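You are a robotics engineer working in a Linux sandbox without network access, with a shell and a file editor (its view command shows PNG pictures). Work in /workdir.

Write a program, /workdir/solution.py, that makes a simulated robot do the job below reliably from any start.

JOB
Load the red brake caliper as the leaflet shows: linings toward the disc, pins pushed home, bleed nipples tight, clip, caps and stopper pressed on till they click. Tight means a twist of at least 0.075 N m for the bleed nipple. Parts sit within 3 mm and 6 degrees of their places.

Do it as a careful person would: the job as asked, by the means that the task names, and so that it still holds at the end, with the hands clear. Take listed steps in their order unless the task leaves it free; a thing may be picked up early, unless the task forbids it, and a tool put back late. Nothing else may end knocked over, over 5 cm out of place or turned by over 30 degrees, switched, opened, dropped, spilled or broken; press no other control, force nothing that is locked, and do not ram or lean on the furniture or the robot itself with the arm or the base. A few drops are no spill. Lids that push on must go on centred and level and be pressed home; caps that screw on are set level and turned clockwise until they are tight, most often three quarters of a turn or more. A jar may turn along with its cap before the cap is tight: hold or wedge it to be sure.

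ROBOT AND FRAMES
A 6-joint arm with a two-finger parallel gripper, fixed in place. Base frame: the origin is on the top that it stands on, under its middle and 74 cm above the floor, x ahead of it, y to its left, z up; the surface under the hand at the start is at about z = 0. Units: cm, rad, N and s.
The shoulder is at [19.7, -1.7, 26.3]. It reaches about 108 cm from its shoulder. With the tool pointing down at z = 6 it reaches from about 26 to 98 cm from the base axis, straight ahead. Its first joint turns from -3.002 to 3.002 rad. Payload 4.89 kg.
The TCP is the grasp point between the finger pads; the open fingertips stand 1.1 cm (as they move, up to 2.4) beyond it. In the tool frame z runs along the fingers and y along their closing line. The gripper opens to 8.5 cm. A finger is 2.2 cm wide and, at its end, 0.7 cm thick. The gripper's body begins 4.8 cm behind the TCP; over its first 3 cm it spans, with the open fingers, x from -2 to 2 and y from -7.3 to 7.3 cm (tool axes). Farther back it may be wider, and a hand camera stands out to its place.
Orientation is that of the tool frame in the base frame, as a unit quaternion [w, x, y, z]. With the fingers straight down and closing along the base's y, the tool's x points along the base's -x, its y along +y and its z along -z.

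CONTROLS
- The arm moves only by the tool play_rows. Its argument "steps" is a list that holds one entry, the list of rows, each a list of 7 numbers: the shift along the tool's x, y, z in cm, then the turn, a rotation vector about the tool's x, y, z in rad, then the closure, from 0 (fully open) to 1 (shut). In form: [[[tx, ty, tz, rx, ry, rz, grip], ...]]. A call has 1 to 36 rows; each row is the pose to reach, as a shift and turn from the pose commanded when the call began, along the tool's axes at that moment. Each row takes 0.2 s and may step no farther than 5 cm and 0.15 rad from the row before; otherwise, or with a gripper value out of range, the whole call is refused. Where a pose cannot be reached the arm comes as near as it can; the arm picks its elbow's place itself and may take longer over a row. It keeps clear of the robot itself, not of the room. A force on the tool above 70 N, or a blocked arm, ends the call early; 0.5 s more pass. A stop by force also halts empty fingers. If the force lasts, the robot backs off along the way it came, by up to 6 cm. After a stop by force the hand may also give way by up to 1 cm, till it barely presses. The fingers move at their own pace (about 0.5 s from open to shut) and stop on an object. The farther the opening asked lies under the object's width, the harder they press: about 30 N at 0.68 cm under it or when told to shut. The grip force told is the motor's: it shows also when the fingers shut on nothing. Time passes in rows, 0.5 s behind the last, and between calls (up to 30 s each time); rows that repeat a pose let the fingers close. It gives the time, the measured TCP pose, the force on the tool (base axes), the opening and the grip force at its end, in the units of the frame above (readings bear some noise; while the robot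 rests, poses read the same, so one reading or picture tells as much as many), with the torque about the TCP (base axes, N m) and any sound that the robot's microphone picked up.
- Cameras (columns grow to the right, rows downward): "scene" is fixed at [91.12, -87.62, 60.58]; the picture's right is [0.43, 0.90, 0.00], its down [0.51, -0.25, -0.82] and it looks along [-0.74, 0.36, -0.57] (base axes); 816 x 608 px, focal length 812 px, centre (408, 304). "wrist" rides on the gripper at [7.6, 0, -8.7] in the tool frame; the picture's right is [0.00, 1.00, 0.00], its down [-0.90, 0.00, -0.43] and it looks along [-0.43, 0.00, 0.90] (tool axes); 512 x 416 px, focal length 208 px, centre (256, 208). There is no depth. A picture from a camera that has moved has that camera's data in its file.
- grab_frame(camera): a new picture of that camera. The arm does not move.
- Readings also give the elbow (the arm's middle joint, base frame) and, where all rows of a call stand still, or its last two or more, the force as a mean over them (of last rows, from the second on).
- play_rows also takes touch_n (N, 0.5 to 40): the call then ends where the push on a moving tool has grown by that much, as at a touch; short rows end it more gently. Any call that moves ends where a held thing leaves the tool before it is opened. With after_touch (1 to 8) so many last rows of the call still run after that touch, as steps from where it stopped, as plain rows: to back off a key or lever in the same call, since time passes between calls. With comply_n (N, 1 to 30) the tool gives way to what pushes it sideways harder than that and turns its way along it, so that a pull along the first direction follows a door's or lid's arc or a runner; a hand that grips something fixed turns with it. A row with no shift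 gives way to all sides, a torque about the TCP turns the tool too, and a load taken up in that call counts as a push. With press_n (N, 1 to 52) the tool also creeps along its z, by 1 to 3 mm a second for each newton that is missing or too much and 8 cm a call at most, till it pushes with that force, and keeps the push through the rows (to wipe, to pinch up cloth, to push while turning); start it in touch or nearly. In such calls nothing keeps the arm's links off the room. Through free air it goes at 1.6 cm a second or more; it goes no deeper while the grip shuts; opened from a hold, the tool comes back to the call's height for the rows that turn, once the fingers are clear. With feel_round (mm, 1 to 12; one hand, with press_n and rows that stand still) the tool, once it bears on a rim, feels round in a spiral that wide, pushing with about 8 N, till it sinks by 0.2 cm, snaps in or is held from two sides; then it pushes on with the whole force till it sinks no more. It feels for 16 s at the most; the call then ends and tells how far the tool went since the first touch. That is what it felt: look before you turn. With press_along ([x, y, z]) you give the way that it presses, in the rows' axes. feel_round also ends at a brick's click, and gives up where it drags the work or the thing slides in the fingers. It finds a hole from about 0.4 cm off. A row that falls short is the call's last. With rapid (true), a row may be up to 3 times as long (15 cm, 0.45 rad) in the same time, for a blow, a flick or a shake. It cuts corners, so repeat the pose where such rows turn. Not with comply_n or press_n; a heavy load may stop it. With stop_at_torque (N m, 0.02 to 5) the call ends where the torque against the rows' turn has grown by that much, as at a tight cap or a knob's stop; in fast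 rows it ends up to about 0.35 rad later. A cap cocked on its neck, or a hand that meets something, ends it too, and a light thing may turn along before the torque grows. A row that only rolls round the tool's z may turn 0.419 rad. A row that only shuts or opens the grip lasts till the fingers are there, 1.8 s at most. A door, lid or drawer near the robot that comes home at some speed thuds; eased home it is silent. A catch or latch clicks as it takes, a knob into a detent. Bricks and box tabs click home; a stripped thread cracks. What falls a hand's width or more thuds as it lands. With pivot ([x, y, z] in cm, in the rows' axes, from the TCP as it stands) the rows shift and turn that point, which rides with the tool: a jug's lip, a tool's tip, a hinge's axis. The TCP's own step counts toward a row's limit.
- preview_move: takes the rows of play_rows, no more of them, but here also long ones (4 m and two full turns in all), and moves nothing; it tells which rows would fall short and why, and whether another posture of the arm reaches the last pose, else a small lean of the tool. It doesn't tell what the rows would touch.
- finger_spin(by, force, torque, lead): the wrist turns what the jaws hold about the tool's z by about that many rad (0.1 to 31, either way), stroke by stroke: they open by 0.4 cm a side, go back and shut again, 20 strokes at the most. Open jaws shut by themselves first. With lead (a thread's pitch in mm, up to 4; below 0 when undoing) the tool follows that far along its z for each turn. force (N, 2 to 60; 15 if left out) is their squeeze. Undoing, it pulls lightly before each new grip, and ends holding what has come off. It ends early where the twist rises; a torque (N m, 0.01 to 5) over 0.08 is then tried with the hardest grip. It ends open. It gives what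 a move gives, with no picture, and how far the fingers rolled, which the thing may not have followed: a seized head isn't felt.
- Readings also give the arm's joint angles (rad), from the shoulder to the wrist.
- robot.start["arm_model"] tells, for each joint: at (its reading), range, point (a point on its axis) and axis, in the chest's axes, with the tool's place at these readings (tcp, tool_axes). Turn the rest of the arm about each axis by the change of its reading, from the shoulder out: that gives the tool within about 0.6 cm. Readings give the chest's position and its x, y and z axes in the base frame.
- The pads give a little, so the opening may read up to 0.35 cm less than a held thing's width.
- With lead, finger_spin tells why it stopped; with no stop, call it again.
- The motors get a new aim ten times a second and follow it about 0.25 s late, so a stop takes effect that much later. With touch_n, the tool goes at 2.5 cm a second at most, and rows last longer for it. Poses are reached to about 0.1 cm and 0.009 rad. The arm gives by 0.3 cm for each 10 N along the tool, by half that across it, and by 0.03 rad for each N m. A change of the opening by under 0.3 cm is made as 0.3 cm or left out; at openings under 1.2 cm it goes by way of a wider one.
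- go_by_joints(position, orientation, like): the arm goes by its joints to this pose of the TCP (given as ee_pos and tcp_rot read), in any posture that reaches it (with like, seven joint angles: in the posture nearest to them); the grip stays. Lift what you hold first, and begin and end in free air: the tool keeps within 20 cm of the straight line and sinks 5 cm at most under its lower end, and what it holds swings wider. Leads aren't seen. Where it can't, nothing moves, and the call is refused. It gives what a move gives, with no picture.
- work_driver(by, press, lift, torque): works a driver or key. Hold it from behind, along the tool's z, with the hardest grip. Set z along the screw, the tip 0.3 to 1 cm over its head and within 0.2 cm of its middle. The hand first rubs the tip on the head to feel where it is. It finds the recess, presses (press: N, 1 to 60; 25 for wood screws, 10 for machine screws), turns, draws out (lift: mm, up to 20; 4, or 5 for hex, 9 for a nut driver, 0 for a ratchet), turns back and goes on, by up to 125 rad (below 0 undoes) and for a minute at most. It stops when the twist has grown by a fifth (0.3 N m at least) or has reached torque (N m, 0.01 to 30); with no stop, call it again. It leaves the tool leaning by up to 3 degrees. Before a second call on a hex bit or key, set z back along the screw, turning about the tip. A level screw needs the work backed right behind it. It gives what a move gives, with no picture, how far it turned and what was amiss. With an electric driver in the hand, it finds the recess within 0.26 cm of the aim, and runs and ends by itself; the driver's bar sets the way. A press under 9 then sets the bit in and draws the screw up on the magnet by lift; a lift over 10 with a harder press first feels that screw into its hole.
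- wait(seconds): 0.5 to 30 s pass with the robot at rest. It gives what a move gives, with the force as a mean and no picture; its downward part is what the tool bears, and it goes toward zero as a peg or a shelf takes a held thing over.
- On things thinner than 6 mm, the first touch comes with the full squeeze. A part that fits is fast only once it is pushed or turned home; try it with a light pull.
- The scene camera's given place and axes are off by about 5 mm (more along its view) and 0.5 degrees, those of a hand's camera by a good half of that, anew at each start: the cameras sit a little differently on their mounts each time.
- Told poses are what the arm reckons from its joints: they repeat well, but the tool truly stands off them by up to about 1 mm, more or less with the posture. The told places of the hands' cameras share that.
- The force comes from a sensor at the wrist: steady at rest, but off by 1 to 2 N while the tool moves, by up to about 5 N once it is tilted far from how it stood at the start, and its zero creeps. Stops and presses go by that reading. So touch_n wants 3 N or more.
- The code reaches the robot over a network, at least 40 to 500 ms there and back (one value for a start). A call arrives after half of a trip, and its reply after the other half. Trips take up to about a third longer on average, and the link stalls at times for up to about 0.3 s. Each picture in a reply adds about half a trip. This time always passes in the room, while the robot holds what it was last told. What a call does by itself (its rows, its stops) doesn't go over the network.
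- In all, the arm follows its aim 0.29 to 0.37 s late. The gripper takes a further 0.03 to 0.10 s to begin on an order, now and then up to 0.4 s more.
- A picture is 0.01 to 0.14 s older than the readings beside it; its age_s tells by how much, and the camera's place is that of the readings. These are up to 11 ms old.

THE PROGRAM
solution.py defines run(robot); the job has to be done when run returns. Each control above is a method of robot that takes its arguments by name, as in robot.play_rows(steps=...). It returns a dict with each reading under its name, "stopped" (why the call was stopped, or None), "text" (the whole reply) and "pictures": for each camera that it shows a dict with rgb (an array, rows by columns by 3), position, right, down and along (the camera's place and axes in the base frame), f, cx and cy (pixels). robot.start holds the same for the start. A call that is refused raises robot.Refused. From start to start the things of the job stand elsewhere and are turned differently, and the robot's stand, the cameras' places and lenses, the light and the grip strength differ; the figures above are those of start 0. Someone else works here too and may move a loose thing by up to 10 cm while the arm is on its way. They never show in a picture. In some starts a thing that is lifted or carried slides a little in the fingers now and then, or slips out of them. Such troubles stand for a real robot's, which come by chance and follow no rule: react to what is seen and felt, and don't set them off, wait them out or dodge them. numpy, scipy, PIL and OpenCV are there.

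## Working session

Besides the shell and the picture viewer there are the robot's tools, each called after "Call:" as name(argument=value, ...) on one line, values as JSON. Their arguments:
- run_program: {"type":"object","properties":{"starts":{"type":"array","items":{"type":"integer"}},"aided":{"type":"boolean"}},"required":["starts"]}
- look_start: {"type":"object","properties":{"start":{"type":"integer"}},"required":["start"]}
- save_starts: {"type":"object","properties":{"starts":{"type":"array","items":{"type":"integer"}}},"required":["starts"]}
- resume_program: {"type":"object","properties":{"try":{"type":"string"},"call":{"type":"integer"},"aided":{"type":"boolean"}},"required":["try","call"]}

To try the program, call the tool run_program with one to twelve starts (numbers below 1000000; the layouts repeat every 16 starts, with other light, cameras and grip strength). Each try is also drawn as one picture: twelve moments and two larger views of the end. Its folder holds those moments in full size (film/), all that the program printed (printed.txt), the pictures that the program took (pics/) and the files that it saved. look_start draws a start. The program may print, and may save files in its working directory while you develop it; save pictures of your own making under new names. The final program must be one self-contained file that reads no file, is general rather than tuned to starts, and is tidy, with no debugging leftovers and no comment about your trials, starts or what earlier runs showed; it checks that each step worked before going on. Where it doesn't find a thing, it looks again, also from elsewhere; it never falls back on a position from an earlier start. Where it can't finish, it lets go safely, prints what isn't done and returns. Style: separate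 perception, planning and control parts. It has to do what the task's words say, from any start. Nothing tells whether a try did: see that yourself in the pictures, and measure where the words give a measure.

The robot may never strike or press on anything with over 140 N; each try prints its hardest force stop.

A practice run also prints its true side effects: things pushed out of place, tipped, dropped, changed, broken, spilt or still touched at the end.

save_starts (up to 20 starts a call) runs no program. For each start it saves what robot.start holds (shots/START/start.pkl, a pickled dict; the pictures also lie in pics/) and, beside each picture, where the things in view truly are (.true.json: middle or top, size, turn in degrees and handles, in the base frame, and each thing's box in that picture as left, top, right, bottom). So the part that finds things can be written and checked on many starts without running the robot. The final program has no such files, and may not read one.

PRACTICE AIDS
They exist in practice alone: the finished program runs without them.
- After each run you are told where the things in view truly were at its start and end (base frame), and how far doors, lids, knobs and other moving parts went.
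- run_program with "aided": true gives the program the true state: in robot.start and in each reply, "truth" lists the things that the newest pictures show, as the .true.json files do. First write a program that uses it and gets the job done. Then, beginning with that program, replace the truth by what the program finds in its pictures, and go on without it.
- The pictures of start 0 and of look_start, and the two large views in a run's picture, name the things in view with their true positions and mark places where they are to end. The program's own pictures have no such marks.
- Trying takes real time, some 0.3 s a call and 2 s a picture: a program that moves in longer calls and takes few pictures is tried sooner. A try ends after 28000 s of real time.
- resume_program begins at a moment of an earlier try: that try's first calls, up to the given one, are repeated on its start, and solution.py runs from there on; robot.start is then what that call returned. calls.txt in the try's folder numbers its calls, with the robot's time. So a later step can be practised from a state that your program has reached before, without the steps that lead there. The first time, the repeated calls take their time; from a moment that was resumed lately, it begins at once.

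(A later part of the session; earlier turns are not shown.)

```bash
cd /workdir; cat src/50_hand.py src/52_scout.py
```

```text
# ======================================================================================
# Control
# ======================================================================================

def tool_pose(reply):
    return rigid(Rotation.from_quat(np.roll(reply["tcp_rot"], -1)).as_matrix(), reply["ee_pos"])


class Hand:
    """Sends motions to the robot and keeps its latest readings."""

    def __init__(self, robot):
        self.robot, self.clicks = robot, 0
        self._read(robot.start)
        self.aim, self.asked, self.unloaded = self.pose, min(self.opening, OPEN), self.force

    def _read(self, reply):
        self.pose, self.opening = tool_pose(reply), reply["opening"]
        self.force, self.stopped = np.array(reply["ft_force"]), reply["stopped"]
        self.joints = np.array(reply["joint angles"])
        self.clicks += any(word in str(reply.get("heard")) for word in ("snap", "click"))
        self.short = any(key.startswith("out of reach") for key in reply)

    def _call(self, control, **arguments):
        try:
            reply = getattr(self.robot, control)(**arguments)
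        except self.robot.Refused as refusal:
            raise Trouble(f"the robot refused a move: {refusal}") from None
        self._read(reply)
        if self.stopped and "left the tool" in self.stopped:
            self.aim = self.pose
            raise Slipped("it slipped out of the fingers")
        return reply

    def body(self):
        return Body(gripper(round(min(self.opening, OPEN), 1)), self.pose)

    def picture(self, camera):
        return self.robot.grab_frame(camera=camera)["pictures"][camera]

    def play(self, path, **options):
        """Follows a path. Tells whether it got to the end of it."""
        path, closure = np.array(path), float(np.clip(1 - self.asked / OPEN, 0, 1))
        while len(path):
            rows = untwist(inverse(self.aim) @ path[:36])
            count = np.argmax(np.r_[length(rows[:, 3:]) > 2.6, True])
            self._call("play_rows", steps=[[row + [closure] for row in rows[:count].tolist()]],
                       **options)
            if "on the row's line" in str(self.stopped):
                way = unit(origin(path[count - 1] - self.aim))
                self.aim = shift(way * dot(origin(self.pose - self.aim), way)) @ self.aim
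                return False
            if self.stopped or self.short:
                self.aim = self.pose
                return False
            self.aim, path = path[count - 1], path[count:]
        return True

    def glide(self, goal, stride=1.0, **options):
        """Moves along a straight line. Tells whether it got there."""
        step = untwist(inverse(self.aim) @ goal)
        count = int(max(length(step[:3]) / stride, length(step[3:]) / 0.1)) + 1
        return self.play(self.aim @ twist(np.linspace(0, step, count + 1)[1:]), **options)

    def set_opening(self, opening):
        if opening != self.asked:
            self.asked = opening
            self.play([self.aim])

    def note_free_air(self):
        """Zeroes the force, and draws the aim, which every stop blurs, toward the measured pose."""
        self.aim = self.aim @ twist(0.25 * untwist(inverse(self.aim) @ self.pose))
        self.unloaded = self.force

    def resistance(self, way):
        return dot(self.unloaded - self.force, way)

    def advance(self, goal, limit=4, stride=0.15):
        """Moves straight on till something resists with that force. Tells whether nothing did."""
        way = unit(origin(goal) - origin(self.aim))
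        for _ in range(8):
            if self.glide(goal, stride, touch_n=limit) and self.resistance(way) < limit:
                return True
            if self.short:
                raise Trouble("the arm did not get to its place")
            ahead = dot(origin(goal) - origin(self.aim), way)
            self.glide(shift(min(0.1 + 0.04 * limit, ahead) * way) @ self.aim, 0.15)
            if self.resistance(way) > 0.8 * limit:
                break
        self.ease_off(way)
        return False

    def press(self, way, force):
        """Pushes on till it clicks or the force is reached. Tells how far it then had got."""
        clicks = self.clicks
        for _ in range(force // 3 + 8):
            if self.clicks > clicks or self.resistance(way) > force:
                break
            self.glide(shift(0.18 * way) @ self.aim, 0.1)
        deepest = self.pose
        self.ease_off(way)
        return deepest

    def ease_off(self, way):
        """Takes back as much of the aim as the arm has not been able to follow."""
        lag = max(dot(origin(self.aim) - origin(self.pose), way), 0)
        self.glide(shift(-lag * way) @ self.aim, 0.3)

    def spin(self, angle, torque):
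        """Screws in what lies between the jaws. Tells whether the torque came, and after how far."""
        reply = self._call("finger_spin", by=angle, force=15, torque=torque, lead=1.0)
        self.aim, self.asked = self.pose, self.opening
        return "rose to the torque" in str(self.stopped), abs(reply.get("fingers rolled", 0))


class Scout:
    """Moves the hand through free air and keeps the world up to date with its camera."""
    # Heading and pitch in degrees, and distance, of the views that calibrate the camera.
    ROUND_THE_CALIPER = ((-140, 0, 20), (-90, -18, 21), (-90, 25, 19), (0, -15, 22), (0, 45, 22),
                         (90, 45, 21), (120, 10, 20))
    SURE, LIKELY = 0.3, 0.18

    def __init__(self, hand, planner):
        self.hand, self.planner, self.world = hand, planner, None

    def travel(self, goal, terrain, load=None):
        """Goes to a pose through free air."""
        hand = self.hand
        for _ in range(3):
            routes = self.planner.routes(terrain, hand.aim, goal, round(hand.opening, 1), load)
            path = next(routes, None)
            if path is None:
                break
            if hand.play(path):
                hand.note_free_air()
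                return
            if hand.stopped:
                raise Trouble(f"the arm was stopped on its way: {hand.stopped}")
            hand.glide(shift(0, 0, 4) @ hand.pose, 2)
        self.planner.shunned.append(goal)
        raise Trouble("the arm did not get to its place")

    def view(self):
        hand, world = self.hand.body(), self.world
        return View(self.hand.picture("wrist"), [hand], world.mount, world.table)

    def side_view(self):
        hand, first = self.hand.body(), self.world.overview
        return View(self.hand.picture("scene"), [hand], inverse(first.told) @ first.camera,
                    first.table)

    def tour(self, tools, terrain):
        """Pictures from those of the poses that can be reached."""
        views = []
        self.hand.set_opening(OPEN)
        for tool in tools:
            try:
                self.travel(tool, terrain)
            except Trouble:
                if self.hand.stopped:
                    raise
            else:
                views.append(self.view())
        if not views:
            raise Trouble("found no place to look from")
        return views

    def look_at(self, spots, heights, count, part=None):
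        """Pictures of some spots, or of the part that they outline."""
        terrain, cover = self.world.terrain(), self.world.terrain(part)
        spots = spots + np.maximum(0.5 - cover.above(spots, cover.height), 0)[:, None] * Z
        return self.tour(self.planner.viewpoints(terrain, cover, self.hand.pose, spots, heights,
                                                 count, part is not None), terrain)

    def close_ups(self, part, count=3):
        corners = transform(part.pose, part.shape.corners)
        octants = rotate(part.pose, np.array(list(itertools.product((-1, 1), repeat=3))))
        spots = np.r_[corners[np.argmax(corners @ octants.T, 0)], [origin(part.pose)]]
        return self.look_at(spots, np.array([11.5, 14, 17, 21]) + 0.8 * part.shape.radius, count,
                            part)

    def sweep(self, heights, count):
        """Pictures of the whole bench."""
        spots = np.mgrid[-27:35:3, -21:19:3, :1].reshape(3, -1).T
        return self.look_at(transform(self.world.bench.pose, spots), heights, count)

    def find_bench(self):
        """Finds the caliper from afar, then from above, then from close by."""
        overview = View(self.hand.picture("scene"))
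        pose, rating = spot_bench(overview)
        if rating < 0.3:
            raise Trouble("cannot find the caliper")
        world, seen_at = World(pose), pose
        self.world = world
        above = self.planner.aimed(pose @ shift(0, 0, 4), -90, 25, 38)
        top, = self.tour([shift(0, 0, max(32 - above[2, 3], 0)) @ above], world.terrain())
        pose, rating = spot_bench(top)
        world.place_bench(pose)
        terrain = world.terrain()
        tools = np.array([self.planner.aimed(pose @ shift(0, 0, 4), *outlook)
                          for outlook in self.ROUND_THE_CALIPER])
        views = self.tour(tools[self.planner.allows(terrain, tools)], terrain) + [top]
        if world.learn_bench(views) < 0.35:
            raise Trouble("cannot make out the caliper")
        world.learn_scene(overview, seen_at)
        return views

    def survey(self):
        """Learns where the bench, the leaflet and the loose parts are."""
        views, world = self.find_bench(), self.world
        views += self.sweep((22, 28), 8)
        world.leaflet = Body(LEAFLET, spot_leaflet(views, world.bench))
        for part in sorted(world.parts, key=lambda part: part.shape is CAP):
            if part.pose is None:
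                part.pose = next((pose for pose, _ in world.candidates(part, views, 5)), None)

    def confirm(self, part):
        """Fits a part anew to close-ups of its last known place. Tells how sure that is."""
        views, clarity = self.close_ups(part), part.kind.clarity
        pose, rating = self.world.fit_lying(part, views)
        if length(origin(part.pose - part.seat)) < part.kind.entry + part.shape.radius:
            seated, support = self.world.fit_seated(part, views)
            support = (support or 0) + 0.2 * clarity * (part.gap() < np.inf)
            if support > rating:
                pose, rating = seated, support
        if rating > 0:
            part.pose = pose
        return rating / clarity

    def guesses(self, part):
        """Poses that a part may have: its last one, those round about, then those anywhere."""
        if part.pose is not None:
            around = origin(part.pose) + np.mgrid[-12:13:3, -12:13:3, :1].reshape(3, -1).T
            yield part.pose
            views = self.look_at(around[np.abs(transform(inverse(self.world.bench.pose), around)
                                               - (0, -5, 0))[:, 1] < 24], (20, 26), 4)
            yield from (pose for pose, _ in self.world.candidates(part, views, 6)[:2])
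        for heights, count in (((22, 28), 8), ((16, 19), 14)):
            views = self.sweep(heights, count)
            yield from (pose for pose, _ in self.world.candidates(part, views, 10)[:3])

    def locate(self, part):
        """Finds a part's exact pose, wherever it has got to."""
        best, likeliest = self.LIKELY, None
        for part.pose in self.guesses(part):
            rating = self.confirm(part)
            if rating > self.SURE:
                return
            if rating > best:
                best, likeliest = rating, part.pose
        part.pose = likeliest
        if likeliest is None:
            raise Lost("cannot find it")
```

```bash
cd /workdir; cat src/00_head.py src/10_geometry.py src/20_models.py src/22_kinds.py
```

```text
"""Loads a brake caliper with pads, shims, pins, clip, bleed nipples, caps and stopper.

The file has five parts: geometry, models, perception, planning and control.
Lengths are in cm, angles in rad, and poses are 4 x 4 matrices in the base frame.
"""
import copy
import itertools
from dataclasses import dataclass, field, replace
from functools import cached_property, lru_cache

import cv2
import numpy as np
from scipy import ndimage
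from scipy.spatial import ConvexHull
from scipy.spatial.transform import Rotation


class Trouble(Exception):
    """A step did not go as planned."""


class Lost(Trouble):
    """A part cannot be found."""


class Slipped(Trouble):
    """The part in hand has left the fingers."""


# ======================================================================================
# Geometry
# ======================================================================================

X, Y, Z = np.eye(3)
DEG = np.pi / 180


def rigid(rotation=np.eye(3), position=(0, 0, 0)):
    """Poses from rotations and positions; leading axes broadcast."""
    rotation, position = np.asarray(rotation, float), np.asarray(position, float)
    pose = np.zeros(np.broadcast_shapes(rotation.shape[:-2], position.shape[:-1]) + (4, 4))
    pose[..., :3, :3], pose[..., :3, 3], pose[..., 3, 3] = rotation, position, 1
    return pose


def shift(*position):
    return rigid(position=position if len(position) == 3 else position[0])


def twist(vector):
    """Poses from six numbers each: a shift and a rotation vector."""
    vector = np.asarray(vector, float)
    rotation = Rotation.from_rotvec(vector[..., 3:].reshape(-1, 3)).as_matrix()
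    return rigid(rotation.reshape(vector.shape[:-1] + (3, 3)), vector[..., :3])


def untwist(pose):
    rotation = Rotation.from_matrix(pose[..., :3, :3].reshape(-1, 3, 3)).as_rotvec()
    return np.concatenate([pose[..., :3, 3], rotation.reshape(pose.shape[:-2] + (3,))], -1)


def turn(axis, angle):
    return twist(np.multiply.outer(angle, np.r_[0, 0, 0, axis]))


def inverse(pose):
    rotation = np.swapaxes(pose[..., :3, :3], -1, -2)
    return rigid(rotation, -(rotation @ pose[..., :3, 3:])[..., 0])


def rotate(pose, vectors):
    return vectors @ np.swapaxes(pose[..., :3, :3], -1, -2)


def transform(pose, points):
    return rotate(pose, points) + pose[..., None, :3, 3]


def nudge(pose, vector):
    """The pose shifted and turned about its own origin, along the base axes."""
    step = twist(vector)
    return rigid(step[..., :3, :3] @ pose[..., :3, :3], step[..., :3, 3] + pose[..., :3, 3])


def origin(pose):
    return pose[..., :3, 3]


def length(vectors):
    return np.linalg.norm(vectors, axis=-1)


def unit(vectors):
    return vectors / np.maximum(length(vectors), 1e-9)[..., None]


def dot(a, b):
    return (a * b).sum(-1)


def circle(count):
    return np.arange(count) * 2 * np.pi / count


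# ======================================================================================
# Models: every thing is a set of convex solids
# ======================================================================================

(TABLE, RED, PLATE, WOOD, PAPER, BLUE, LINING, STEEL, MIRROR, SPRING, BRASS, RUBBER, YELLOW,
 HAND) = range(14)


class Solid:
    """A convex piece of one material. The edges of a sharp one can be traced in pictures."""

    def __init__(self, corners, material, sharp=True):
        self.corners, self.material, self.sharp = np.array(corners, float), material, sharp
        self.hull = ConvexHull(self.corners)
        self.planes = np.unique(self.hull.equations.round(6) + 0.0, axis=0)

    def holds(self, points, margin):
        return (points @ self.planes[:, :3].T + self.planes[:, 3]).max(-1) < margin

    def edge_samples(self, spacing):
        """Rows of point, tangent, the normals of the two faces, and length."""
        hull, rows = self.hull, []
        for face, others in enumerate(hull.neighbors):
            for corner, other in enumerate(others):
                normals = hull.equations[[face, other], :3]
                if face < other and normals[0] @ normals[1] < 0.9999:
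                    a, b = self.corners[np.delete(hull.simplices[face], corner)]
                    count = int(np.ceil(length(b - a) / spacing))
                    rows += [np.r_[a + (b - a) * t, unit(b - a), *normals, length(b - a) / count]
                             for t in (np.arange(count) + 0.5) / count]
        return np.array(rows)

    def skin_samples(self, spacing):
        """Rows of point, normal and material, spread evenly over the faces."""
        a, b, c = np.moveaxis(self.corners[self.hull.simplices], 1, 0)
        areas = np.cumsum(length(np.cross(b - a, c - a)) / 2)
        steps = np.arange(0.5, areas[-1] / spacing ** 2)
        face = np.searchsorted(areas, steps * spacing ** 2)
        s, t = np.sqrt(steps * 0.754878 % 1)[:, None], (steps * 0.569840 % 1)[:, None]
        points = (1 - s) * a[face] + s * (1 - t) * b[face] + s * t * c[face]
        return np.c_[points, self.hull.equations[face, :3], np.full(len(face), self.material)]


def box(xs, ys, zs, material, sharp=True):
    return Solid(list(itertools.product(xs, ys, zs)), material, sharp)


def ring(centre, axis, radius, sides=20):
    first = X if axis[0] == 0 else Y
    return np.add(centre, radius * rotate(turn(axis, circle(sides)), first))


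def rod(start, axis, size, radius, material, sides=20, end_radius=None, sharp=True):
    end = ring(np.add(start, size * axis), axis, end_radius or radius, sides)
    return Solid(np.r_[ring(start, axis, radius, sides), end], material, sharp)


def hole(centre, axis, radius, sides=20):
    """Edge samples for the rim of a hole in a face whose normal is the axis."""
    points = ring(centre, axis, radius, sides)
    return np.c_[points, unit(np.cross(axis, points - centre)), np.tile(axis, (sides, 2)),
                 np.full(sides, 2 * np.pi * radius / sides), np.ones(sides)]


class Shape:
    """The solids of one rigid thing, with samples of its edges and of its skin."""

    def __init__(self, solids, holes=(), spacing=0.2, creases=True):
        self.solids, self.holes, self.spacing, self.creases = solids, holes, spacing, creases
        self.corners = np.concatenate([solid.corners for solid in solids])
        self.radius = length(self.corners).max()
        self.round = max(np.ptp(self.corners[:, :2], axis=0)) < 2

    def _exposed(self, solid, rows):
        buried = [other.holds(rows[:, :3], 0.01) for other in self.solids if other is not solid]
        return rows[~np.any(buried, axis=0)] if buried else rows

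    @cached_property
    def edges(self):
        """Edge samples; the last column tells whether an edge shows off the outline, too."""
        rows = np.concatenate([self._exposed(solid, solid.edge_samples(self.spacing))
                               for solid in self.solids if solid.sharp])
        crease = self.creases & (dot(rows[:, 6:9], rows[:, 9:12]) < 0.7)
        if not self.creases:
            rows, crease = rows[rows[:, 2] > 0.05], crease[rows[:, 2] > 0.05]
        return np.concatenate([np.c_[rows, crease], *self.holes])

    @cached_property
    def feet(self):
        """Points on which the thing may rest."""
        outer = self.corners[ConvexHull(self.corners).vertices]
        return np.r_[outer[::len(outer) // 40 + 1], self.skin[::len(self.skin) // 30, :3]]

    @cached_property
    def skin(self):
        return np.concatenate([self._exposed(solid, solid.skin_samples(self.spacing))
                               for solid in self.solids])


# The bench frame lies under the caliper's middle: x toward the pin board, y toward the leaflet.
NIPPLE_PORTS, STOPPER_PORT, PORT_TOP = [(5.5, 3.7), (5.5, -3.7)], (-5.5, -3.7), 7.22
RACK_X, PAD_SLOTS, SHIM_SLOTS = -18.5, (-4.1, 0.7), (5.7, 9.9)
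PIN_RESTS, HOLDER_HOLES = (15, 18.6), [(x, -4.8, 2.1) for x in (15, 18.5, 22)]


def _caliper():
    solids = [box((-9, 9), (-7.8, 7.8), (0, 0.6), PLATE),
              box((4.2, 7.8), (-7.5, -5.3), (0.6, 0.62), PAPER, False),
              box((-3.9, 3.9), (-0.58, 0.58), (0.6, 5.4), STEEL)]
    for s in (-1, 1):
        solids += [box((-6.5, 6.5), (2.4 * s, 5.1 * s), (0.6, 6.2), RED, False),
                   box((4 * s, 6.5 * s), (-2.4, 2.4), (0.6, 6.2), RED, False)]
        for x in (-2.4, 2.4):
            solids += [rod((x * 0.85, 5.1 * s, 3.6), s * Y, 0.55, 1.9, RED, 12, sharp=False),
                       rod((x, 2.65 * s, 7.7), s * Y, 0.92, 0.8, RED, 12, sharp=False),
                       box((x - 0.8, x + 0.8), (2.65 * s, 3.57 * s), (6.2, 7.7), RED, False)]
    return solids + [rod((*port, 5), Z, PORT_TOP - 5, 0.95, RED, sharp=False)
                     for port in (*NIPPLE_PORTS, STOPPER_PORT)]


def _rack():
    walls = [(y + s * half, y + s * (half + 0.6)) for s in (-1, 1)
             for slots, half in ((PAD_SLOTS, 0.83), (SHIM_SLOTS, 0.18)) for y in slots]
    return ([box((RACK_X - 5.2, RACK_X + 5.2), (-6.8, 12.8), (0, 0.8), WOOD)]
            + [box((RACK_X - 3.1, RACK_X + 3.1), ys, (0.8, 2.5), WOOD, False) for ys in walls])


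def _pin_board():
    solids = [box((12.7, 24.3), (-7.2, 11.2), (0, 0.8), WOOD),
              box((13.7, 23.3), (-5.8, -3.8), (0.8, 2.1), WOOD, False)]
    for ys in ((4.1, 4.7), (7.9, 8.5)):
        solids += [box((21.1, 23.1), ys, (0.8, 2.2), WOOD, False)]
        for x in PIN_RESTS:
            solids += [box((x - 0.9, x + 0.9), ys, (0.8, 2), WOOD, False)]
            solids += [box((x + 0.35 * s, x + 0.9 * s), ys, (2, 2.5), WOOD, False) for s in (-1, 1)]
    return solids


def _eared_plate(front, back, bottom, material, *extras):
    """What pads and shims share: a plate with two pierced ears."""
    def slab(outline):
        return Solid([(x, y, bottom + z) for x, _, z in outline for y in (front, back)], material)

    solids = [slab([(s * x, 0, z) for s in (-1, 1)
                    for x, z in ((3.65, 0), (3.9, 0.25), (3.9, 4.95), (3.65, 5.2))])]
    solids += [slab([*ring((x, 0, 5.7), Y, 0.8), (x - 0.8, 0, 5.1), (x + 0.8, 0, 5.1)])
               for x in (-2.4, 2.4)]
    holes = [hole((x, y, bottom + 5.7), side * Y, 0.5, 12)
             for x in (-2.4, 2.4) for y, side in ((front, -1), (back, 1))]
    return Shape(solids + list(extras), holes, 0.4)


BENCH = Shape(_caliper() + _rack() + _pin_board(),
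              [hole((*port, PORT_TOP), Z, 0.57) for port in (*NIPPLE_PORTS, STOPPER_PORT)]
              + [hole(centre, Z, 0.515) for centre in HOLDER_HOLES], 0.6, creases=False)
LEAFLET = Shape([Solid([(x, y, z) for x in (-21, 21) for y, z in ((0, 0), (14, 26.5), (19.3, 0))],
                       PAPER)], spacing=2)
LEAFLET_ZONE = Shape([Solid([(x, y, z) for x in (-35, 35)
                             for y, z in ((14, 0), (28, 26.5), (40, 0))], PAPER)])
PAGE = unit(np.array([0, 14, 26.5]))
PAD = _eared_plate(0.25, 0.75, -3.25, BLUE, *[
    box((0.1 * s, 3.62 * s), (-0.75, 0.25), (-3.05, 1.75), LINING) for s in (-1, 1)])
SHIM = _eared_plate(-0.1, 0.1, -3.8, MIRROR, box((-1.1, 1.1), (-0.1, 0.1), (1.3, 3.8), MIRROR))
PIN = Shape([rod((0, 0, 3.2), Z, 1.4, 0.6, STEEL), rod((0, 0, -4), Z, 7.2, 0.3, STEEL),
             rod((0, 0, -4), -Z, 0.6, 0.3, STEEL, end_radius=0.1)], spacing=0.25)
CLIP = Shape([box((-3.1, 3.1), (-0.9, 0.9), (-0.22, -0.1), SPRING),
              box((-0.9, 0.9), (-0.9, 0.9), (-0.1, 0.9), SPRING)]
             + [box((2.85 * s, 3.1 * s), (-0.9, 0.9), (-0.9, -0.22), SPRING) for s in (-1, 1)],
             spacing=0.28)
NIPPLE = Shape([rod((0, 0, -1.5), Z, 1, 0.475, BRASS), rod((0, 0, -0.5), Z, 1, 0.808, BRASS, 6),
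                rod((0, 0, 0.5), Z, 0.95, 0.33, BRASS)])
CAP = Shape([rod((0, 0, -0.72), Z, 1.44, 0.7, RUBBER)])
STOPPER = Shape([rod((0, 0, -1.15), Z, 0.85, 0.48, YELLOW), rod((0, 0, -0.3), Z, 1.45, 0.85, YELLOW)])


def fingertip(opening):
    """How far the fingertips stand beyond the TCP."""
    return np.sqrt(5.75 ** 2 - (opening / 2 - 0.57) ** 2) - 3.3


@lru_cache(maxsize=None)
def gripper(opening):
    """The hand at an opening, in the tool frame."""
    def link(half_width, radius, *joints):
        return Solid(np.concatenate([ring((x, side * y, z), X, radius, 8) for y, z in joints
                                     for x in (-half_width, half_width)]), HAND)

    y, z, share = opening / 2, fingertip(opening), opening / 8.5
    solids = []
    for side in (-1, 1):
        elbow = (5.5 + 0.9 * share, -7 - 1.9 * share)
        solids += [box((-1.1, 1.1), (side * y, side * (y + 0.7)), (z - 3.75, z), HAND),
                   link(0.8, 0.5, (y + 0.7, z - 1.7), (y + 0.95, z - 2.8), (y + 0.9, z - 4.4)),
                   link(1.95, 0.62, (y + 0.75, z - 4.45), (1.32, -7.75)),
                   link(1.35, 0.6, (y + 0.9, z - 4.45), (y + 2.55, z - 5.1)),
                   link(1.35, 0.65, (y + 2.55, z - 5.1), elbow),
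                   link(1.35, 0.65, elbow, (3, -8.3))]
    return Shape(solids + [box((-1.7, 1.7), (-2.6, 2.6), (-9, -5), HAND),
                           rod((0, 0, -6.6), -Z, 2.2, 2.6, HAND, 12, end_radius=3.9),
                           rod((0, 0, -8.8), -Z, 15, 3.9, HAND, 12),
                           box((-5.7, -3), (-1.5, 1.5), (-12, -6), HAND),
                           box((6.3, 9.9), (-1.3, 1.3), (-10.8, -7.2), HAND, False)], spacing=0.5)


@dataclass(frozen=True)
class Faces:
    """Two opposite faces by which a part can be taken.

    They lie in a frame whose y is the closing line; `bearing` holds their extent along its x
    and z, and the fingers are aimed at the anchors.
    """
    frame: np.ndarray
    width: float
    bearing: tuple
    anchors: tuple = ((0, 0),)
    angles: int = 24
    flaw: float = 0

    def grips(self, shape):
        """Tool poses in the part's frame that hold well and leave it room, and their flaws."""
        (x0, x1), (z0, z1) = self.bearing
        face = np.mgrid[x0:x1 + 0.01:0.1, :1, z0:z1 + 0.01:0.1].reshape(3, -1).T
        tip = fingertip(self.width)
        aims = [shift(x, 0, z) for x, z in self.anchors]
        offsets = [shift(side, 0, depth - tip) for side in (-0.7, -0.35, 0, 0.35, 0.7)
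                   for depth in (0.05, 0.25, 0.45, 0.75, 1.1, 1.6)]
        tools = (np.array(aims)[:, None, None] @ turn(Y, circle(self.angles))[:, None]
                 @ np.array(offsets)).reshape(-1, 4, 4)
        x, _, z = np.moveaxis(transform(inverse(tools), face), -1, 0)
        inset = np.minimum(1.1 - np.abs(x), np.minimum(tip - z, 3.5 - tip + z))
        covered = np.clip(inset / 0.4, 0, 1)
        count = covered.sum(1) + 1e-6
        middle = covered @ face / count[:, None]
        span = np.sqrt(12 * (covered @ dot(face, face) / count - dot(middle, middle)).clip(0))
        flaws = (self.flaw + 3 * (1 - np.minimum(span / min(1.5, np.hypot(x1 - x0, z1 - z0)), 1))
                 + 3 * (1 - covered.max(1)) + 0.5 * (1 - count / count.max())
                 + 0.3 * np.abs(transform(inverse(tools), middle[:, None])[:, 0, 0]))
        good = (span > 0.35) & (inset.max(1) > 0.12)
        tools, flaws = self.frame @ tools[good], flaws[good]
        skin = transform(inverse(tools), shape.skin[::len(shape.skin) // 250 + 1, :3])
        hand = gripper(self.width + 0.3).solids
        free = ~np.any([solid.holds(skin, 0.1).any(1) for solid in hand], 0)
        return tools[free], flaws[free]


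@dataclass(eq=False)
class Kind:
    """A kind of part: how it can be held and laid down, and how it goes into the caliper.

    A gap is a distance before the seat, along the way in.
    """
    name: str
    shape: Shape
    faces: list
    turns: int                  # how many turns about its z leave it the same
    rests: list                 # the ways in which it lies still on the table
    seats: list                 # its places in the bench frame
    entry: float                # the gap at which it first meets the caliper
    releases: tuple             # the gaps at which the fingers may let go
    crown: float                # where on its z it can be pushed home
    push: float                 # the force that it may need for that
    caught: float = 0.35        # the gap under which it is past any rim
    nudge: float = 4            # the force that it may need till then
    clicks: bool = False
    captive: bool = False       # whether it cannot fall out again once it is caught
    clarity: float = 1          # how well it shows in pictures
    stores: tuple = ()          # where the bench has racks for it
    lead_in: tuple = (0, 0)     # till which gap it keeps how much farther from the disc
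    way: np.ndarray = field(default_factory=lambda: -Z)

    @cached_property
    def grips(self):
        """Tool poses in the part's frame, the widths that they hold, and their flaws."""
        sets = [(*faces.grips(self.shape), faces.width) for faces in self.faces]
        tools = np.concatenate([tools for tools, _, _ in sets])
        tip_foreshortened = (self.shape is PIN) & (tools[:, 2, 0] < 0)
        return (tools, np.concatenate([np.full(len(tools), width) for tools, _, width in sets]),
                np.concatenate([flaws for _, flaws, _ in sets]) + 2 * tip_foreshortened)

    @cached_property
    def symmetries(self):
        return turn(Z, circle(self.turns))


def _kinds():
    same, about, sideways = np.eye(4), turn(Z, np.pi), turn(Z, np.pi / 2)
    face_up, face_down, lying = turn(X, np.pi / 2), turn(X, -np.pi / 2), turn(Y, np.pi / 2)

    def waist(width, low, high, aim=0, flaw=0):
        return Faces(shift(0, 0, (low + high) / 2), width,
                     ((0, 0), ((low - high) / 2, (high - low) / 2)), ((0, aim),), flaw=flaw)

    def ends(width, radius):
        return [Faces(frame, width, ((-radius, radius),) * 2, angles=1, flaw=2)
                for frame in (face_up, face_down)]

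    plate = ((0, 1), (0, -2.6), (-3, -0.7), (3, -0.7))
    pad = Kind(
        "pad", PAD,
        [Faces(frame, 1.5, ((-3.5, 3.5), (-3, 1.7)), plate) for frame in (same, about)]
        + [Faces(shift(0, 0.5, 0) @ frame, 7.8, ((-0.2, 0.2), (-3.2, 1.7)), ((0, 0.9), (0, -0.7)),
                 flaw=2) for frame in (sideways, sideways @ about)],
        turns=1, rests=[face_up, face_down],
        seats=[shift(0, -1.38, 5.25) @ about, shift(0, 1.38, 5.25)], entry=4.2,
        releases=(0.4, 0.7, 1.1, 1.6, 2.2), crown=1.95, push=8, caught=2.3, lead_in=(2.6, 0.1),
        captive=True, stores=[shift(RACK_X, y, 4.05) for y in PAD_SLOTS])
    shim = Kind(
        "shim", SHIM,
        [Faces(same, 0.2, ((-1.1, 1.1), (1.4, 3.8)), ((0, 3),)),
         Faces(same, 0.2, ((-3.9, 3.9), (-3.8, 1.4)), plate[1:], flaw=1)],
        turns=2, rests=[face_up], seats=[shift(0, y, 5.8) for y in (-2.27, 2.27)], entry=6.5,
        releases=(0.1, 0.5, 1, 1.6, 2.2), crown=3.8, push=8, caught=2.3, lead_in=(4.5, 0.14),
        captive=True, clarity=0.4, stores=[shift(RACK_X, y, 4.6) for y in SHIM_SLOTS])
    pin = Kind(
        "pin", PIN, [waist(1.2, 3.2, 4.6), waist(0.6, -1, 2.5, flaw=3)], turns=24, rests=[lying],
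        seats=[shift(x, -0.4, 7.7) @ face_up for x in (-2.4, 2.4)], entry=7.8,
        releases=(0.4, 1), crown=4.6, push=14, caught=1.1, nudge=8, way=Y,
        captive=True, clarity=0.7, stores=[shift(x, 6.4, 2.3) @ face_up for x in PIN_RESTS])
    clip = Kind(
        "clip", CLIP,
        [Faces(shift(0, 0, 0.4) @ sideways, 1.8, ((-0.8, 0.8), (-0.5, 0.5))),
         Faces(shift(0, 0, 0.3), 1.8, ((-0.8, 0.8), (-0.5, 0.6)), flaw=1),
         Faces(shift(0, 0, -0.5) @ sideways, 6.2, ((-0.9, 0.9), (-0.4, 0.4)), flaw=3)],
        turns=2, rests=[same, face_up], seats=[shift(0, 0, 8.3)], entry=0.7, releases=(0, 0.3),
        crown=0.9, push=36, clicks=True)
    nipple = Kind(
        "bleed nipple", NIPPLE,
        [waist(1.6, -0.5, 0.5), waist(0.66, 0.5, 1.4, 0.45, 3), waist(0.95, -1.5, -0.5, -0.45, 3),
         *ends(2.95, 0.3)],
        turns=24, rests=[lying], seats=[shift(*port, 7.8) for port in NIPPLE_PORTS], entry=0.92,
        releases=(0.35, 0.5, 0.62), crown=1.45, push=0, caught=0.65)
    cap = Kind(
        "cap", CAP, [waist(1.4, -0.7, 0.7), *ends(1.45, 0.5)], turns=24, rests=[same, lying],
        seats=[shift(*port, 9.1) for port in NIPPLE_PORTS], entry=0.9, releases=(0, 0.3),
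        crown=0.72, push=24, clicks=True)
    stopper = Kind(
        "stopper", STOPPER,
        [waist(1.7, -0.3, 1.1), waist(0.96, -1.1, -0.3, -0.55, 3), *ends(2.3, 0.4)], turns=24,
        rests=[lying], seats=[shift(*STOPPER_PORT, 7.5)], entry=0.87, releases=(0.15, 0.3, 0.5),
        crown=1.15, push=36, caught=0.55, clicks=True)
    return pad, shim, pin, clip, nipple, cap, stopper


KINDS = _kinds()
```

```bash
cd /workdir; cat src/40_plan.py src/42_grips.py
```

```text
# ======================================================================================
# Planning
# ======================================================================================

OPEN = 8.5
POINTING_DOWN = turn(X, np.pi)


def upright(position, heading):
    """Tool poses that point straight down, with the camera toward the heading."""
    return shift(position) @ turn(Z, heading) @ POINTING_DOWN


def tilt(tools):
    return np.arccos(np.clip(-tools[..., 2, 2], -1, 1))


class Kinematics:
    """Closed-form postures of the arm: elbow up, wrist ahead of the forearm."""
    MAST = np.array([-9, -16, 0])

    def __init__(self, start):
        model, chest = start["arm_model"], np.array(start["chest position"])
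        used = np.any(model["axis"], axis=1)
        axes, points = unit(np.array(model["axis"])[used]), np.array(model["point"])[used] + chest
        wrist = points[4] + axes[4] * dot(points[5] - points[4], axes[4])
        self.limits, self.shoulder = np.array(model["range"])[used], points[0]
        self.offset = dot(wrist - points[0], axes[1])
        self.upper, self.fore, self.link = length(np.cross(
            [points[2] - points[1], points[3] - points[2], wrist - points[3]], axes[1]))
        self.hand = length(model["tcp"] + chest - wrist)

    def posture(self, tools):
        """For tool poses: the reach to spare (cm), the wrist's roll, and points on the links."""
        along = tools[..., :3, 2]
        wrist = origin(tools) - self.hand * along
        radial = wrist - self.shoulder
        radius = np.maximum(length(radial[..., :2]), self.offset)
        swing = np.arctan2(radial[..., 1], radial[..., 0]) - np.arcsin(self.offset / radius)
        outward = np.stack([np.cos(swing), np.sin(swing), 0 * swing], -1)
        across = np.cross(Z, outward)
        link = unit(np.cross(along, across))
        knuckle = wrist - self.link * link
        ahead, up = dot(knuckle - self.shoulder, outward), knuckle[..., 2] - self.shoulder[2]
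        bend = np.arccos(np.clip((ahead ** 2 + up ** 2 - self.upper ** 2 - self.fore ** 2)
                                 / (2 * self.upper * self.fore), -1, 1))
        lean = np.arctan2(ahead, up) - np.arctan2(self.fore * np.sin(bend),
                                                  self.upper + self.fore * np.cos(bend))
        pitch = lean + bend + np.arctan2(link[..., 2], dot(link, outward))
        roll = np.arctan2(dot(tools[..., :3, 0], np.cross(link, along)),
                          -dot(tools[..., :3, 0], link))
        joints = np.stack([swing, lean, bend, pitch, np.arccos(dot(along, across)), roll], -1)
        room = np.minimum(joints - self.limits[:, 0], self.limits[:, 1] - joints)
        forearm = knuckle - self.offset * across
        to_mast = (self.MAST - self.shoulder)[:2]
        nearest = np.clip(outward[..., :2] @ to_mast, self.upper * np.sin(lean), ahead)
        camera = origin(tools) + 8 * (tools[..., :3, 0] - along)
        spare = np.min([(room - (0.05, 0.05, 0.15, 0.05, 0.05, 0.05)).min(-1) * 20,
                        length(nearest[..., None] * outward[..., :2] - to_mast) - 10.3,
                        length((camera - self.MAST)[..., :2]) - 19, ahead - 16, radius - 27,
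                        (3.35 - bend - 0.3 * pitch) * 20, (0.88 - np.abs(dot(along, across))) * 20], 0)
        links = np.stack([wrist + 5 * along, wrist, knuckle, (knuckle + forearm) / 2, forearm], -2)
        return spare, roll, links


@lru_cache(maxsize=None)
def hand_points(opening):
    """Points on the fingers, closely set, and points on the rest of the hand."""
    fingers = [solid for solid in gripper(opening).solids if solid.corners[:, 2].max() > -0.5]
    rest = [solid for solid in gripper(opening).solids if solid not in fingers]
    close = np.concatenate([np.r_[solid.corners, solid.skin_samples(0.45)[:, :3]]
                            for solid in fingers]
                           + [solid.edge_samples(0.25)[:, :3] for solid in fingers[::2]])
    wide = np.concatenate([np.r_[solid.corners, solid.skin_samples(1.1)[:, :3]] for solid in rest])
    return close, wide[wide[:, 2] > -15]


class Terrain:
    """A map of how high things stand on the bench, also widened by several margins."""
    CELL, REACH = 0.1, np.array([50, 40])
    MARGINS = np.array([0, 0.1, 0.2, 0.4, 0.7, 1.2])

    def __init__(self, bench, bodies):
        self.bench, self.to_map = bench, shift(*self.REACH, 0) @ inverse(bench)
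        u, v = [np.arange(-r, r, self.CELL, dtype=np.float32) for r in self.REACH]
        beyond = np.maximum(np.abs(u)[:, None] - 35, 0)
        self.height = np.clip(np.maximum(beyond, (beyond > 0) * 2 * (v - 16)), 0, 27)
        for body in bodies:
            for solid in body.shape.solids:
                self._raise(self.to_map @ body.pose, solid)

    def _raise(self, pose, solid):
        corners = transform(pose, solid.corners)
        cells = corners[:, 1::-1] / self.CELL - 0.5
        left, top, width, height = cv2.boundingRect(np.round(cells).astype(np.int32))
        rows = np.arange(max(top, 0), min(top + height, self.height.shape[0]))
        cols = np.arange(max(left, 0), min(left + width, self.height.shape[1]))
        if not (len(rows) and len(cols)):
            return
        inside = np.zeros((len(rows), len(cols)), np.uint8)
        outline = cv2.convexHull(np.round((cells - (cols[0], rows[0])) * 16).astype(np.int32))
        cv2.fillConvexPoly(inside, outline, 1, shift=4)
        roof = np.full(inside.shape, corners[:, 2].max())
        normals = rotate(pose, solid.planes[:, :3])
        for (a, b, c), gap in zip(normals, solid.planes[:, 3] - normals @ origin(pose)):
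            if c > 0.2:
                roof = np.minimum(roof, -((a * (rows[:, None] + 0.5) + b * (cols + 0.5))
                                          * self.CELL + gap) / c)
        patch = self.height[rows[0]:rows[-1] + 1, cols[0]:cols[-1] + 1]
        np.maximum(patch, roof * inside, out=patch, casting="unsafe")

    @cached_property
    def widened(self):
        layers, layer = [], self.height
        for step in range(round(self.MARGINS[-1] / self.CELL) + 1):
            if np.isclose(self.MARGINS, step * self.CELL).any():
                layers.append(layer)
            layer = cv2.dilate(layer, cv2.getStructuringElement(
                cv2.MORPH_RECT if step % 2 else cv2.MORPH_CROSS, (3, 3)))
        return layers

    @cached_property
    def arm_layer(self):
        return ndimage.maximum_filter(self.height, 90) + 5

    @cached_property
    def narrowed(self):
        return cv2.erode(self.height, np.ones((5, 5), np.uint8))

    def room(self, level):
        """A layer that tells how far it is to anything higher than a level."""
        return ndimage.distance_transform_edt(self.height <= level) * self.CELL

    def _cells(self, points):
        points = transform(self.to_map, points.reshape(-1, 3)).reshape(points.shape)
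        cells = np.clip((points[..., :2] / self.CELL).astype(int), 0,
                        np.subtract(self.height.shape, 1))
        return cells[..., 0] * self.height.shape[1] + cells[..., 1], points[..., 2]

    def above(self, points, layer):
        """How far points stand over one of the layers."""
        cells, heights = self._cells(points)
        return heights - layer.ravel()[cells]

    def grade(self, points, headroom):
        """How many of the margins each set of points keeps; none means that it collides."""
        cells, heights = self._cells(points)
        return sum((heights - layer.ravel()[cells]).min(-1) > headroom for layer in self.widened)


class Planner:
    """Finds postures, paths and viewpoints that keep clear of the terrain."""

    def __init__(self, start):
        self.arm, self.shunned = Kinematics(start), []
        view = View(start["pictures"]["wrist"])
        self.lens = inverse(tool_pose(start)) @ view.told
        self.sight = View(start["pictures"]["wrist"], mount=inverse(view.told) @ self.lens)
        hidden = self.sight.render([Body(gripper(OPEN), np.eye(4))])[1] == HAND
        self.clear_pixels = ndimage.distance_transform_edt(np.pad(~hidden, 1))[1:-1, 1:-1]

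    def headroom(self, terrain, tools, opening, load=None):
        """How far the hand, its load and the arm stand over whatever is near them."""
        close, wide = hand_points(opening)
        points = np.r_[close[::6], wide[::2]]
        if load is not None:
            points = np.r_[points, transform(load.pose, load.shape.corners),
                           transform(load.pose, load.shape.skin[::4, :3])]
        links = self.arm.posture(tools)[2]
        return np.minimum(terrain.above(transform(tools, points), terrain.widened[-1]).min(-1),
                          terrain.above(links, terrain.arm_layer).min(-1))

    def line(self, start, goal, stride=4.0):
        """Poses along a straight line; the tool turns the way that the wrist allows."""
        ends = np.array([start, goal])
        swings = unit(np.cross(-Z, ends[:, :3, 2])) * tilt(ends)[:, None]
        level = inverse(twist(np.c_[0 * swings, swings])) @ ends
        headings = np.arctan2(level[:, 1, 0], level[:, 0, 0])
        short = (headings[1] - headings[0] + np.pi) % (2 * np.pi) - np.pi
        for spin in (short, short - np.copysign(2 * np.pi, short)):
            count = max(length(origin(goal) - origin(start)) / stride,
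                        np.hypot(spin, length(swings[1] - swings[0])) / 0.135, 1)
            t = np.linspace(0, 1, int(np.ceil(count)) + 1)[:, None]
            path = twist(np.c_[origin(start) * (1 - t) + origin(goal) * t,
                               swings[0] * (1 - t) + swings[1] * t])
            path = path @ upright((0, 0, 0), headings[0] + spin * t[:, 0])
            if np.abs(np.diff(self.arm.posture(path)[1])).max() < 1:
                break
        return path[1:]

    def routes(self, terrain, start, goal, opening, load=None):
        """Ways to a pose: straight if that is free, else up, across and down, or by a detour."""
        def join(stops, stride=4.0):
            legs = [self.line(a, b, stride) for a, b in zip(stops, stops[1:])]
            return np.concatenate([np.r_[leg, leg[-1:]] for leg in legs])

        def lacking(stops):
            return 1.2 - self.headroom(terrain, join(stops, 1.5), opening, load).min()

        if lacking([start, goal]) <= 0 and self.arm.posture(self.line(start, goal))[0].min() > -0.5:
            yield join([start, goal])
        top = max(start[2, 3], goal[2, 3])
        first, last = [shift(0, 0, top - end[2, 3]) @ end for end in (start, goal)]
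        hub = origin(terrain.bench @ shift(0, -14, top))
        for stops in ([first, last], [first, rigid(first[:3, :3], origin(last)), last],
                      [first, rigid(last[:3, :3], origin(first)), last],
                      [first, rigid(first[:3, :3], hub), rigid(last[:3, :3], hub), last]):
            lift = shift(0, 0, max(lacking(stops), 0))
            path = join([start, *lift @ np.array(stops), goal])
            if self.arm.posture(path)[0].min() > min(self.arm.posture(start)[0], 0) - 1:
                yield path

    def distaste(self, tools):
        """A cost for tool poses close to those that went wrong before."""
        cost = np.zeros(tools.shape[:-2])
        for other in self.shunned:
            apart = length(origin(tools) - origin(other)) / 2 + length(
                (tools - other)[..., :3, :3].reshape(cost.shape + (9,))) / 0.6
            cost += 4 * np.exp(-apart ** 2)
        return cost

    def allows(self, terrain, tools):
        """Which poses the open hand can take up in free air."""
        good = (self.arm.posture(tools)[0] > 0.5) & (self.distaste(tools) < 1)
        good[good] = self.headroom(terrain, tools[good], OPEN) > 1.5
        return good

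    def aimed(self, frame, heading, pitch, distance):
        """The tool pose whose camera looks at the origin of a frame; angles are in degrees."""
        return (frame @ upright((0, 0, 0), heading * DEG) @ turn(Y, pitch * DEG)
                @ shift(-origin(self.lens @ shift(0, 0, distance))))

    def viewpoints(self, terrain, cover, start, spots, heights, count, whole):
        """Tool poses that show the spots from near by and from different sides.

        `cover` is what may hide them. With `whole`, pictures that hold them all are preferred.
        """
        low, high = spots.min(0) - 9, spots.max(0) + 9
        places = np.array(list(itertools.product(*np.linspace(low[:2], high[:2], 9).T, heights)))
        places[:, 2] += spots[:, 2].mean()
        sights = places[:, None] - spots
        rays = spots + np.linspace(0.02, 0.6, 24)[:, None, None, None] * sights
        seen = cover.above(rays, cover.height).min(0) > 0
        tools = upright(places, circle(12)[:, None]) @ shift(-origin(self.lens))
        good = self.allows(terrain, tools)
        if not good.any():
            raise Trouble("found no place to look from")
        tools, place = tools[good], np.nonzero(good)[1]
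        pixels = self.sight.project(transform(inverse(tools), spots))[0]
        cols, rows = np.moveaxis(np.clip(pixels, 0, self.sight.size - 1).astype(int), -1, 0)
        framed = self.clear_pixels[rows, cols] > 10
        worth = framed * (seen[place] + 0.02) * (12 / length(sights[place])) ** 2
        if whole:
            worth *= framed.mean(1, keepdims=True) ** 4
        sights = unit(sights[place])
        gains = (np.eye(3) - sights[..., None] * sights[..., None, :]) * worth[..., None, None]
        rolls = self.arm.posture(tools)[1] - self.arm.posture(start)[1]
        known, chosen = 0.03 * np.eye(3), []
        for _ in range(count):
            effort = 0.3 / count * np.abs(rolls[:, None] - np.r_[0, rolls[chosen]]).min(1)
            best = np.argmax(np.log(np.linalg.det(known + gains)).mean(1) - effort)
            known, gains[place == place[best]] = known + gains[best], 0
            chosen.append(best)
        chosen.sort(key=lambda index: rolls[index])
        return tools[chosen if abs(rolls[chosen[0]]) < abs(rolls[chosen[-1]]) else chosen[::-1]]


@dataclass
class Grasp:
    """How to take a part."""
    tool: np.ndarray
    held: np.ndarray            # the part's pose in the tool frame
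    width: float
    opening: float


@dataclass
class Place:
    """Where to let go of a part, and how to get it there."""
    pose: np.ndarray
    toll: float                 # the cost of what is left to do from there
    way: np.ndarray
    run_up: float               # from how far before it the part is moved by feel
    caught: float               # how far before it the part may come to a stop
    gap: float | None = None    # None where the part is only laid down for a better grip


class GripPlanner:
    """Chooses how to take a part so that it can be put in, by way of the table if need be."""
    NARROWNESS = np.array([np.inf, 6, 3, 1.2, 0.3, 0, 0])

    def __init__(self, planner, world, part):
        self.planner, self.terrain, self.others = planner, world.terrain(part), world.bodies(part)
        self.kind, self.seat, self.way = kind, seat, way = part.kind, part.seat, part.way
        self.stages = []
        self.seats = [Place(shift(-gap * way) @ seat, 3 * (gap - kind.releases[0]), way,
                            kind.entry + 0.5 - gap, kind.caught - gap, gap) for gap in kind.releases]

    def crowding(self, terrain, tools, opening):
        """A cost for how close the hand comes to anything."""
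        close, wide = hand_points(round(opening, 2))
        fingers = terrain.grade(transform(tools, close), 0.07)
        cost, free = self.NARROWNESS[fingers], fingers > 0
        body = terrain.grade(transform(tools[free], wide), 0.35)
        cost[free] += self.NARROWNESS[np.maximum(body - 1, np.minimum(body, 1))]
        return cost

    def strain(self, tools, level=1):
        """A cost for slanted poses, and for those at the end of the arm's reach."""
        cost = 0.6 * (tilt(tools) / (45 * DEG)) ** 2 + level * (tools[..., 2, 1] / 0.26) ** 2
        spare, _, links = self.planner.arm.posture(tools)
        spare = np.minimum(spare, self.planner.arm.posture(shift(0, 0, 7) @ tools)[0])
        clear = self.terrain.above(links, self.terrain.arm_layer).min(-1) > 0
        cost += np.clip(2 - spare, 0, 2) + self.planner.distaste(tools)
        return np.where(clear & (spare > 0), cost, np.inf)

    def costs(self, grips, widths, pose, around=None):
        """Per grip and symmetry: the cost of holding the part at a pose, and the best opening.

        To take the part, the open fingers have to keep clear of the terrain `around` it.
        """
        terrain, level, plays = self.terrain, *((1, (0.7, 1.4)) if around else (4, (0.5,)))
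        tools = pose @ self.kind.symmetries @ grips[:, None]
        costs, openings = np.full(tools.shape[:2], np.inf), np.zeros(tools.shape[:2])
        fair = (tilt(tools) < 66 * DEG) & (np.abs(tools[..., 2, 1]) < 0.6 / level)
        for width in np.unique(widths):
            tips = list(itertools.product((-1.1, 1.1), (-width / 2, width / 2), [fingertip(width)]))
            chosen = fair & (widths == width)[:, None]
            chosen[chosen] = terrain.grade(transform(tools[chosen], np.array(tips)), 0.07) > 0
            costs[chosen] = self.strain(tools[chosen], level)
            chosen &= costs < np.inf
            choices = np.clip(width + np.array(plays), 1.3, OPEN)
            opened = np.array([self.crowding(around or terrain, tools[chosen], choice)
                               for choice in choices])
            costs[chosen] += np.maximum(self.crowding(terrain, tools[chosen], width), opened.min(0))
            openings[chosen] = choices[opened.argmin(0)]
        return costs, openings

    def free_spot(self):
        """A bare place on the table in front of the caliper."""
        spots = transform(self.terrain.bench, np.mgrid[-14:18, -20:-11, :1].reshape(3, -1).T)
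        room = self.terrain.above(spots, -self.terrain.room(0))
        return spots[np.argmax(np.minimum(room, 7) - 0.03 * length(spots - origin(self.seat)))]

    def resting_places(self):
        """Where the part can be laid down: on the table, or in one of its racks that is free."""
        kind, spot = self.kind, self.free_spot()
        places = [Place(shift(spot + (fall - rotate(rest, kind.shape.corners)[:, 2].min()) * Z)
                        @ turn(Z, heading) @ rest, 3 * fall, -Z, 1.2, 1.1)
                  for rest in kind.rests for fall in (0, 0.5)
                  for heading in circle(1 if kind.turns > 2 and rest[2, 2] > 0.9 else 8)]
        for store in (self.terrain.bench @ store for store in kind.stores):
            if all(length(origin(store - other.pose)) > 3 for other in self.others):
                places.append(Place(store, 0, -Z, 2.6, 0.9))
        return places

    def add_stages(self, ahead):
        """Adds resting places. Tells for each grip what then lies ahead of it at the least."""
        (grips, widths, flaws), places = self.kind.grips, self.resting_places()
        falls = np.array([place.toll for place in places])
        holds, takes = (np.array([self.costs(grips, widths, shift(0, 0, -sunk) @ place.pose)[0].min(1)
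                                  for place, sunk in zip(places, sinks)])
                        for sinks in (0 * falls, falls / 3))
        for _ in range(3):
            tolls = 4 + falls + (takes + flaws + ahead).min(1)
            ahead = np.minimum(ahead, (holds + tolls[:, None]).min(0))
        self.stages = [replace(place, toll=toll) for place, toll in zip(places, tolls)]
        return ahead

    def direct_costs(self):
        """For each grip, the cost of putting the part straight into its seat."""
        grips, widths, _ = self.kind.grips
        return np.min([self.costs(grips, widths, place.pose)[0].min(1) + place.toll
                       for place in self.seats], 0)

    def grasp(self, pose, around):
        """The best way to take the part from a pose, or None."""
        grips, widths, flaws = self.kind.grips
        if self.kind.turns > 2:
            pose = pose @ turn(Z, np.arctan2(pose[2, 1], pose[2, 0]))
        costs, openings = self.costs(grips, widths, pose, around)
        first = costs.min(1) + flaws
        if first.min() == np.inf:
            return None
        ahead = self.direct_costs()
        if (first + ahead).min() > first.min() + (ahead + flaws).min() + 4:
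            ahead = self.add_stages(ahead)
        best = np.argmin(first + ahead)
        if first[best] + ahead[best] == np.inf:
            return None
        turned = costs[best].argmin()
        return Grasp(pose @ self.kind.symmetries[turned] @ grips[best], inverse(grips[best]),
                     widths[best], openings[best, turned])

    def place(self, grasp, places):
        """The best of some places for a part as it now sits in the hand, or None."""
        costs = np.array([self.costs(inverse(grasp.held)[None], np.array([grasp.width]),
                                     place.pose)[0][0] + place.toll for place in places])
        best, turned = np.unravel_index(costs.argmin(), costs.shape)
        if costs.min() == np.inf:
            return None
        return replace(places[best], pose=places[best].pose @ self.kind.symmetries[turned])

    def rest(self, grasp):
        """The best place to lay the part down as it now sits in the hand, or None."""
        if not self.stages:
            self.add_stages(self.direct_costs())
        return self.place(grasp, self.stages)

    def way_in(self, place):
        """The poses through which the part goes to a place, from where it can meet nothing."""
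        gap, aside = self.kind.lead_in
        if place.gap is None or not aside:
            return [shift(-place.run_up * place.way) @ place.pose, place.pose]
        across = self.terrain.bench[:3, 1]
        aside *= across * np.sign(origin(self.seat - self.terrain.bench) @ across)
        return [shift(aside - back * place.way) @ place.pose
                for back in (place.run_up, gap - place.gap)] + [place.pose]

    def offsets(self, way):
        """Sideways shifts to try where the part meets a rim, the smallest first."""
        across = np.array([np.cross(self.terrain.bench[:3, 0], way), self.terrain.bench[:3, 0]])
        return np.concatenate([radius * rotate(turn(Z, circle(count)), X)[:, :2] @ across
                               for radius, count in ((0, 1), (0.13, 6), (0.26, 10), (0.39, 12))])

    def easiest(self, tools, opening):
        """The least crowded and least strained of some tool poses."""
        costs = (self.strain(tools) + np.minimum(self.crowding(self.terrain, tools, opening), 50)
                 + 0.15 * self.planner.arm.posture(tools)[1] ** 2)
        if costs.min() == np.inf:
            raise Trouble(f"cannot reach the {self.kind.name}")
        return tools[costs.argmin()]

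    def over(self, point, opening):
        """A pose from straight above, with the fingertips at a point."""
        tools = self.terrain.bench[:3, :3] @ upright((0, 0, 0), circle(24))[:, :3, :3]
        return self.easiest(rigid(tools, point) @ shift(0, 0, -fingertip(opening)), opening)

    def poke(self):
        """The pose in which the shut fingers touch the part when it is home."""
        crown = origin(self.seat @ shift(0, 0, self.kind.crown))
        if self.way[2] < -0.5:
            return self.over(crown, 0)
        heading = np.arctan2(self.way[1], self.way[0])
        return self.easiest(upright(crown - 1.1 * self.way + (fingertip(0) - 0.7) * Z,
                                    heading + circle(2)), 0)
```

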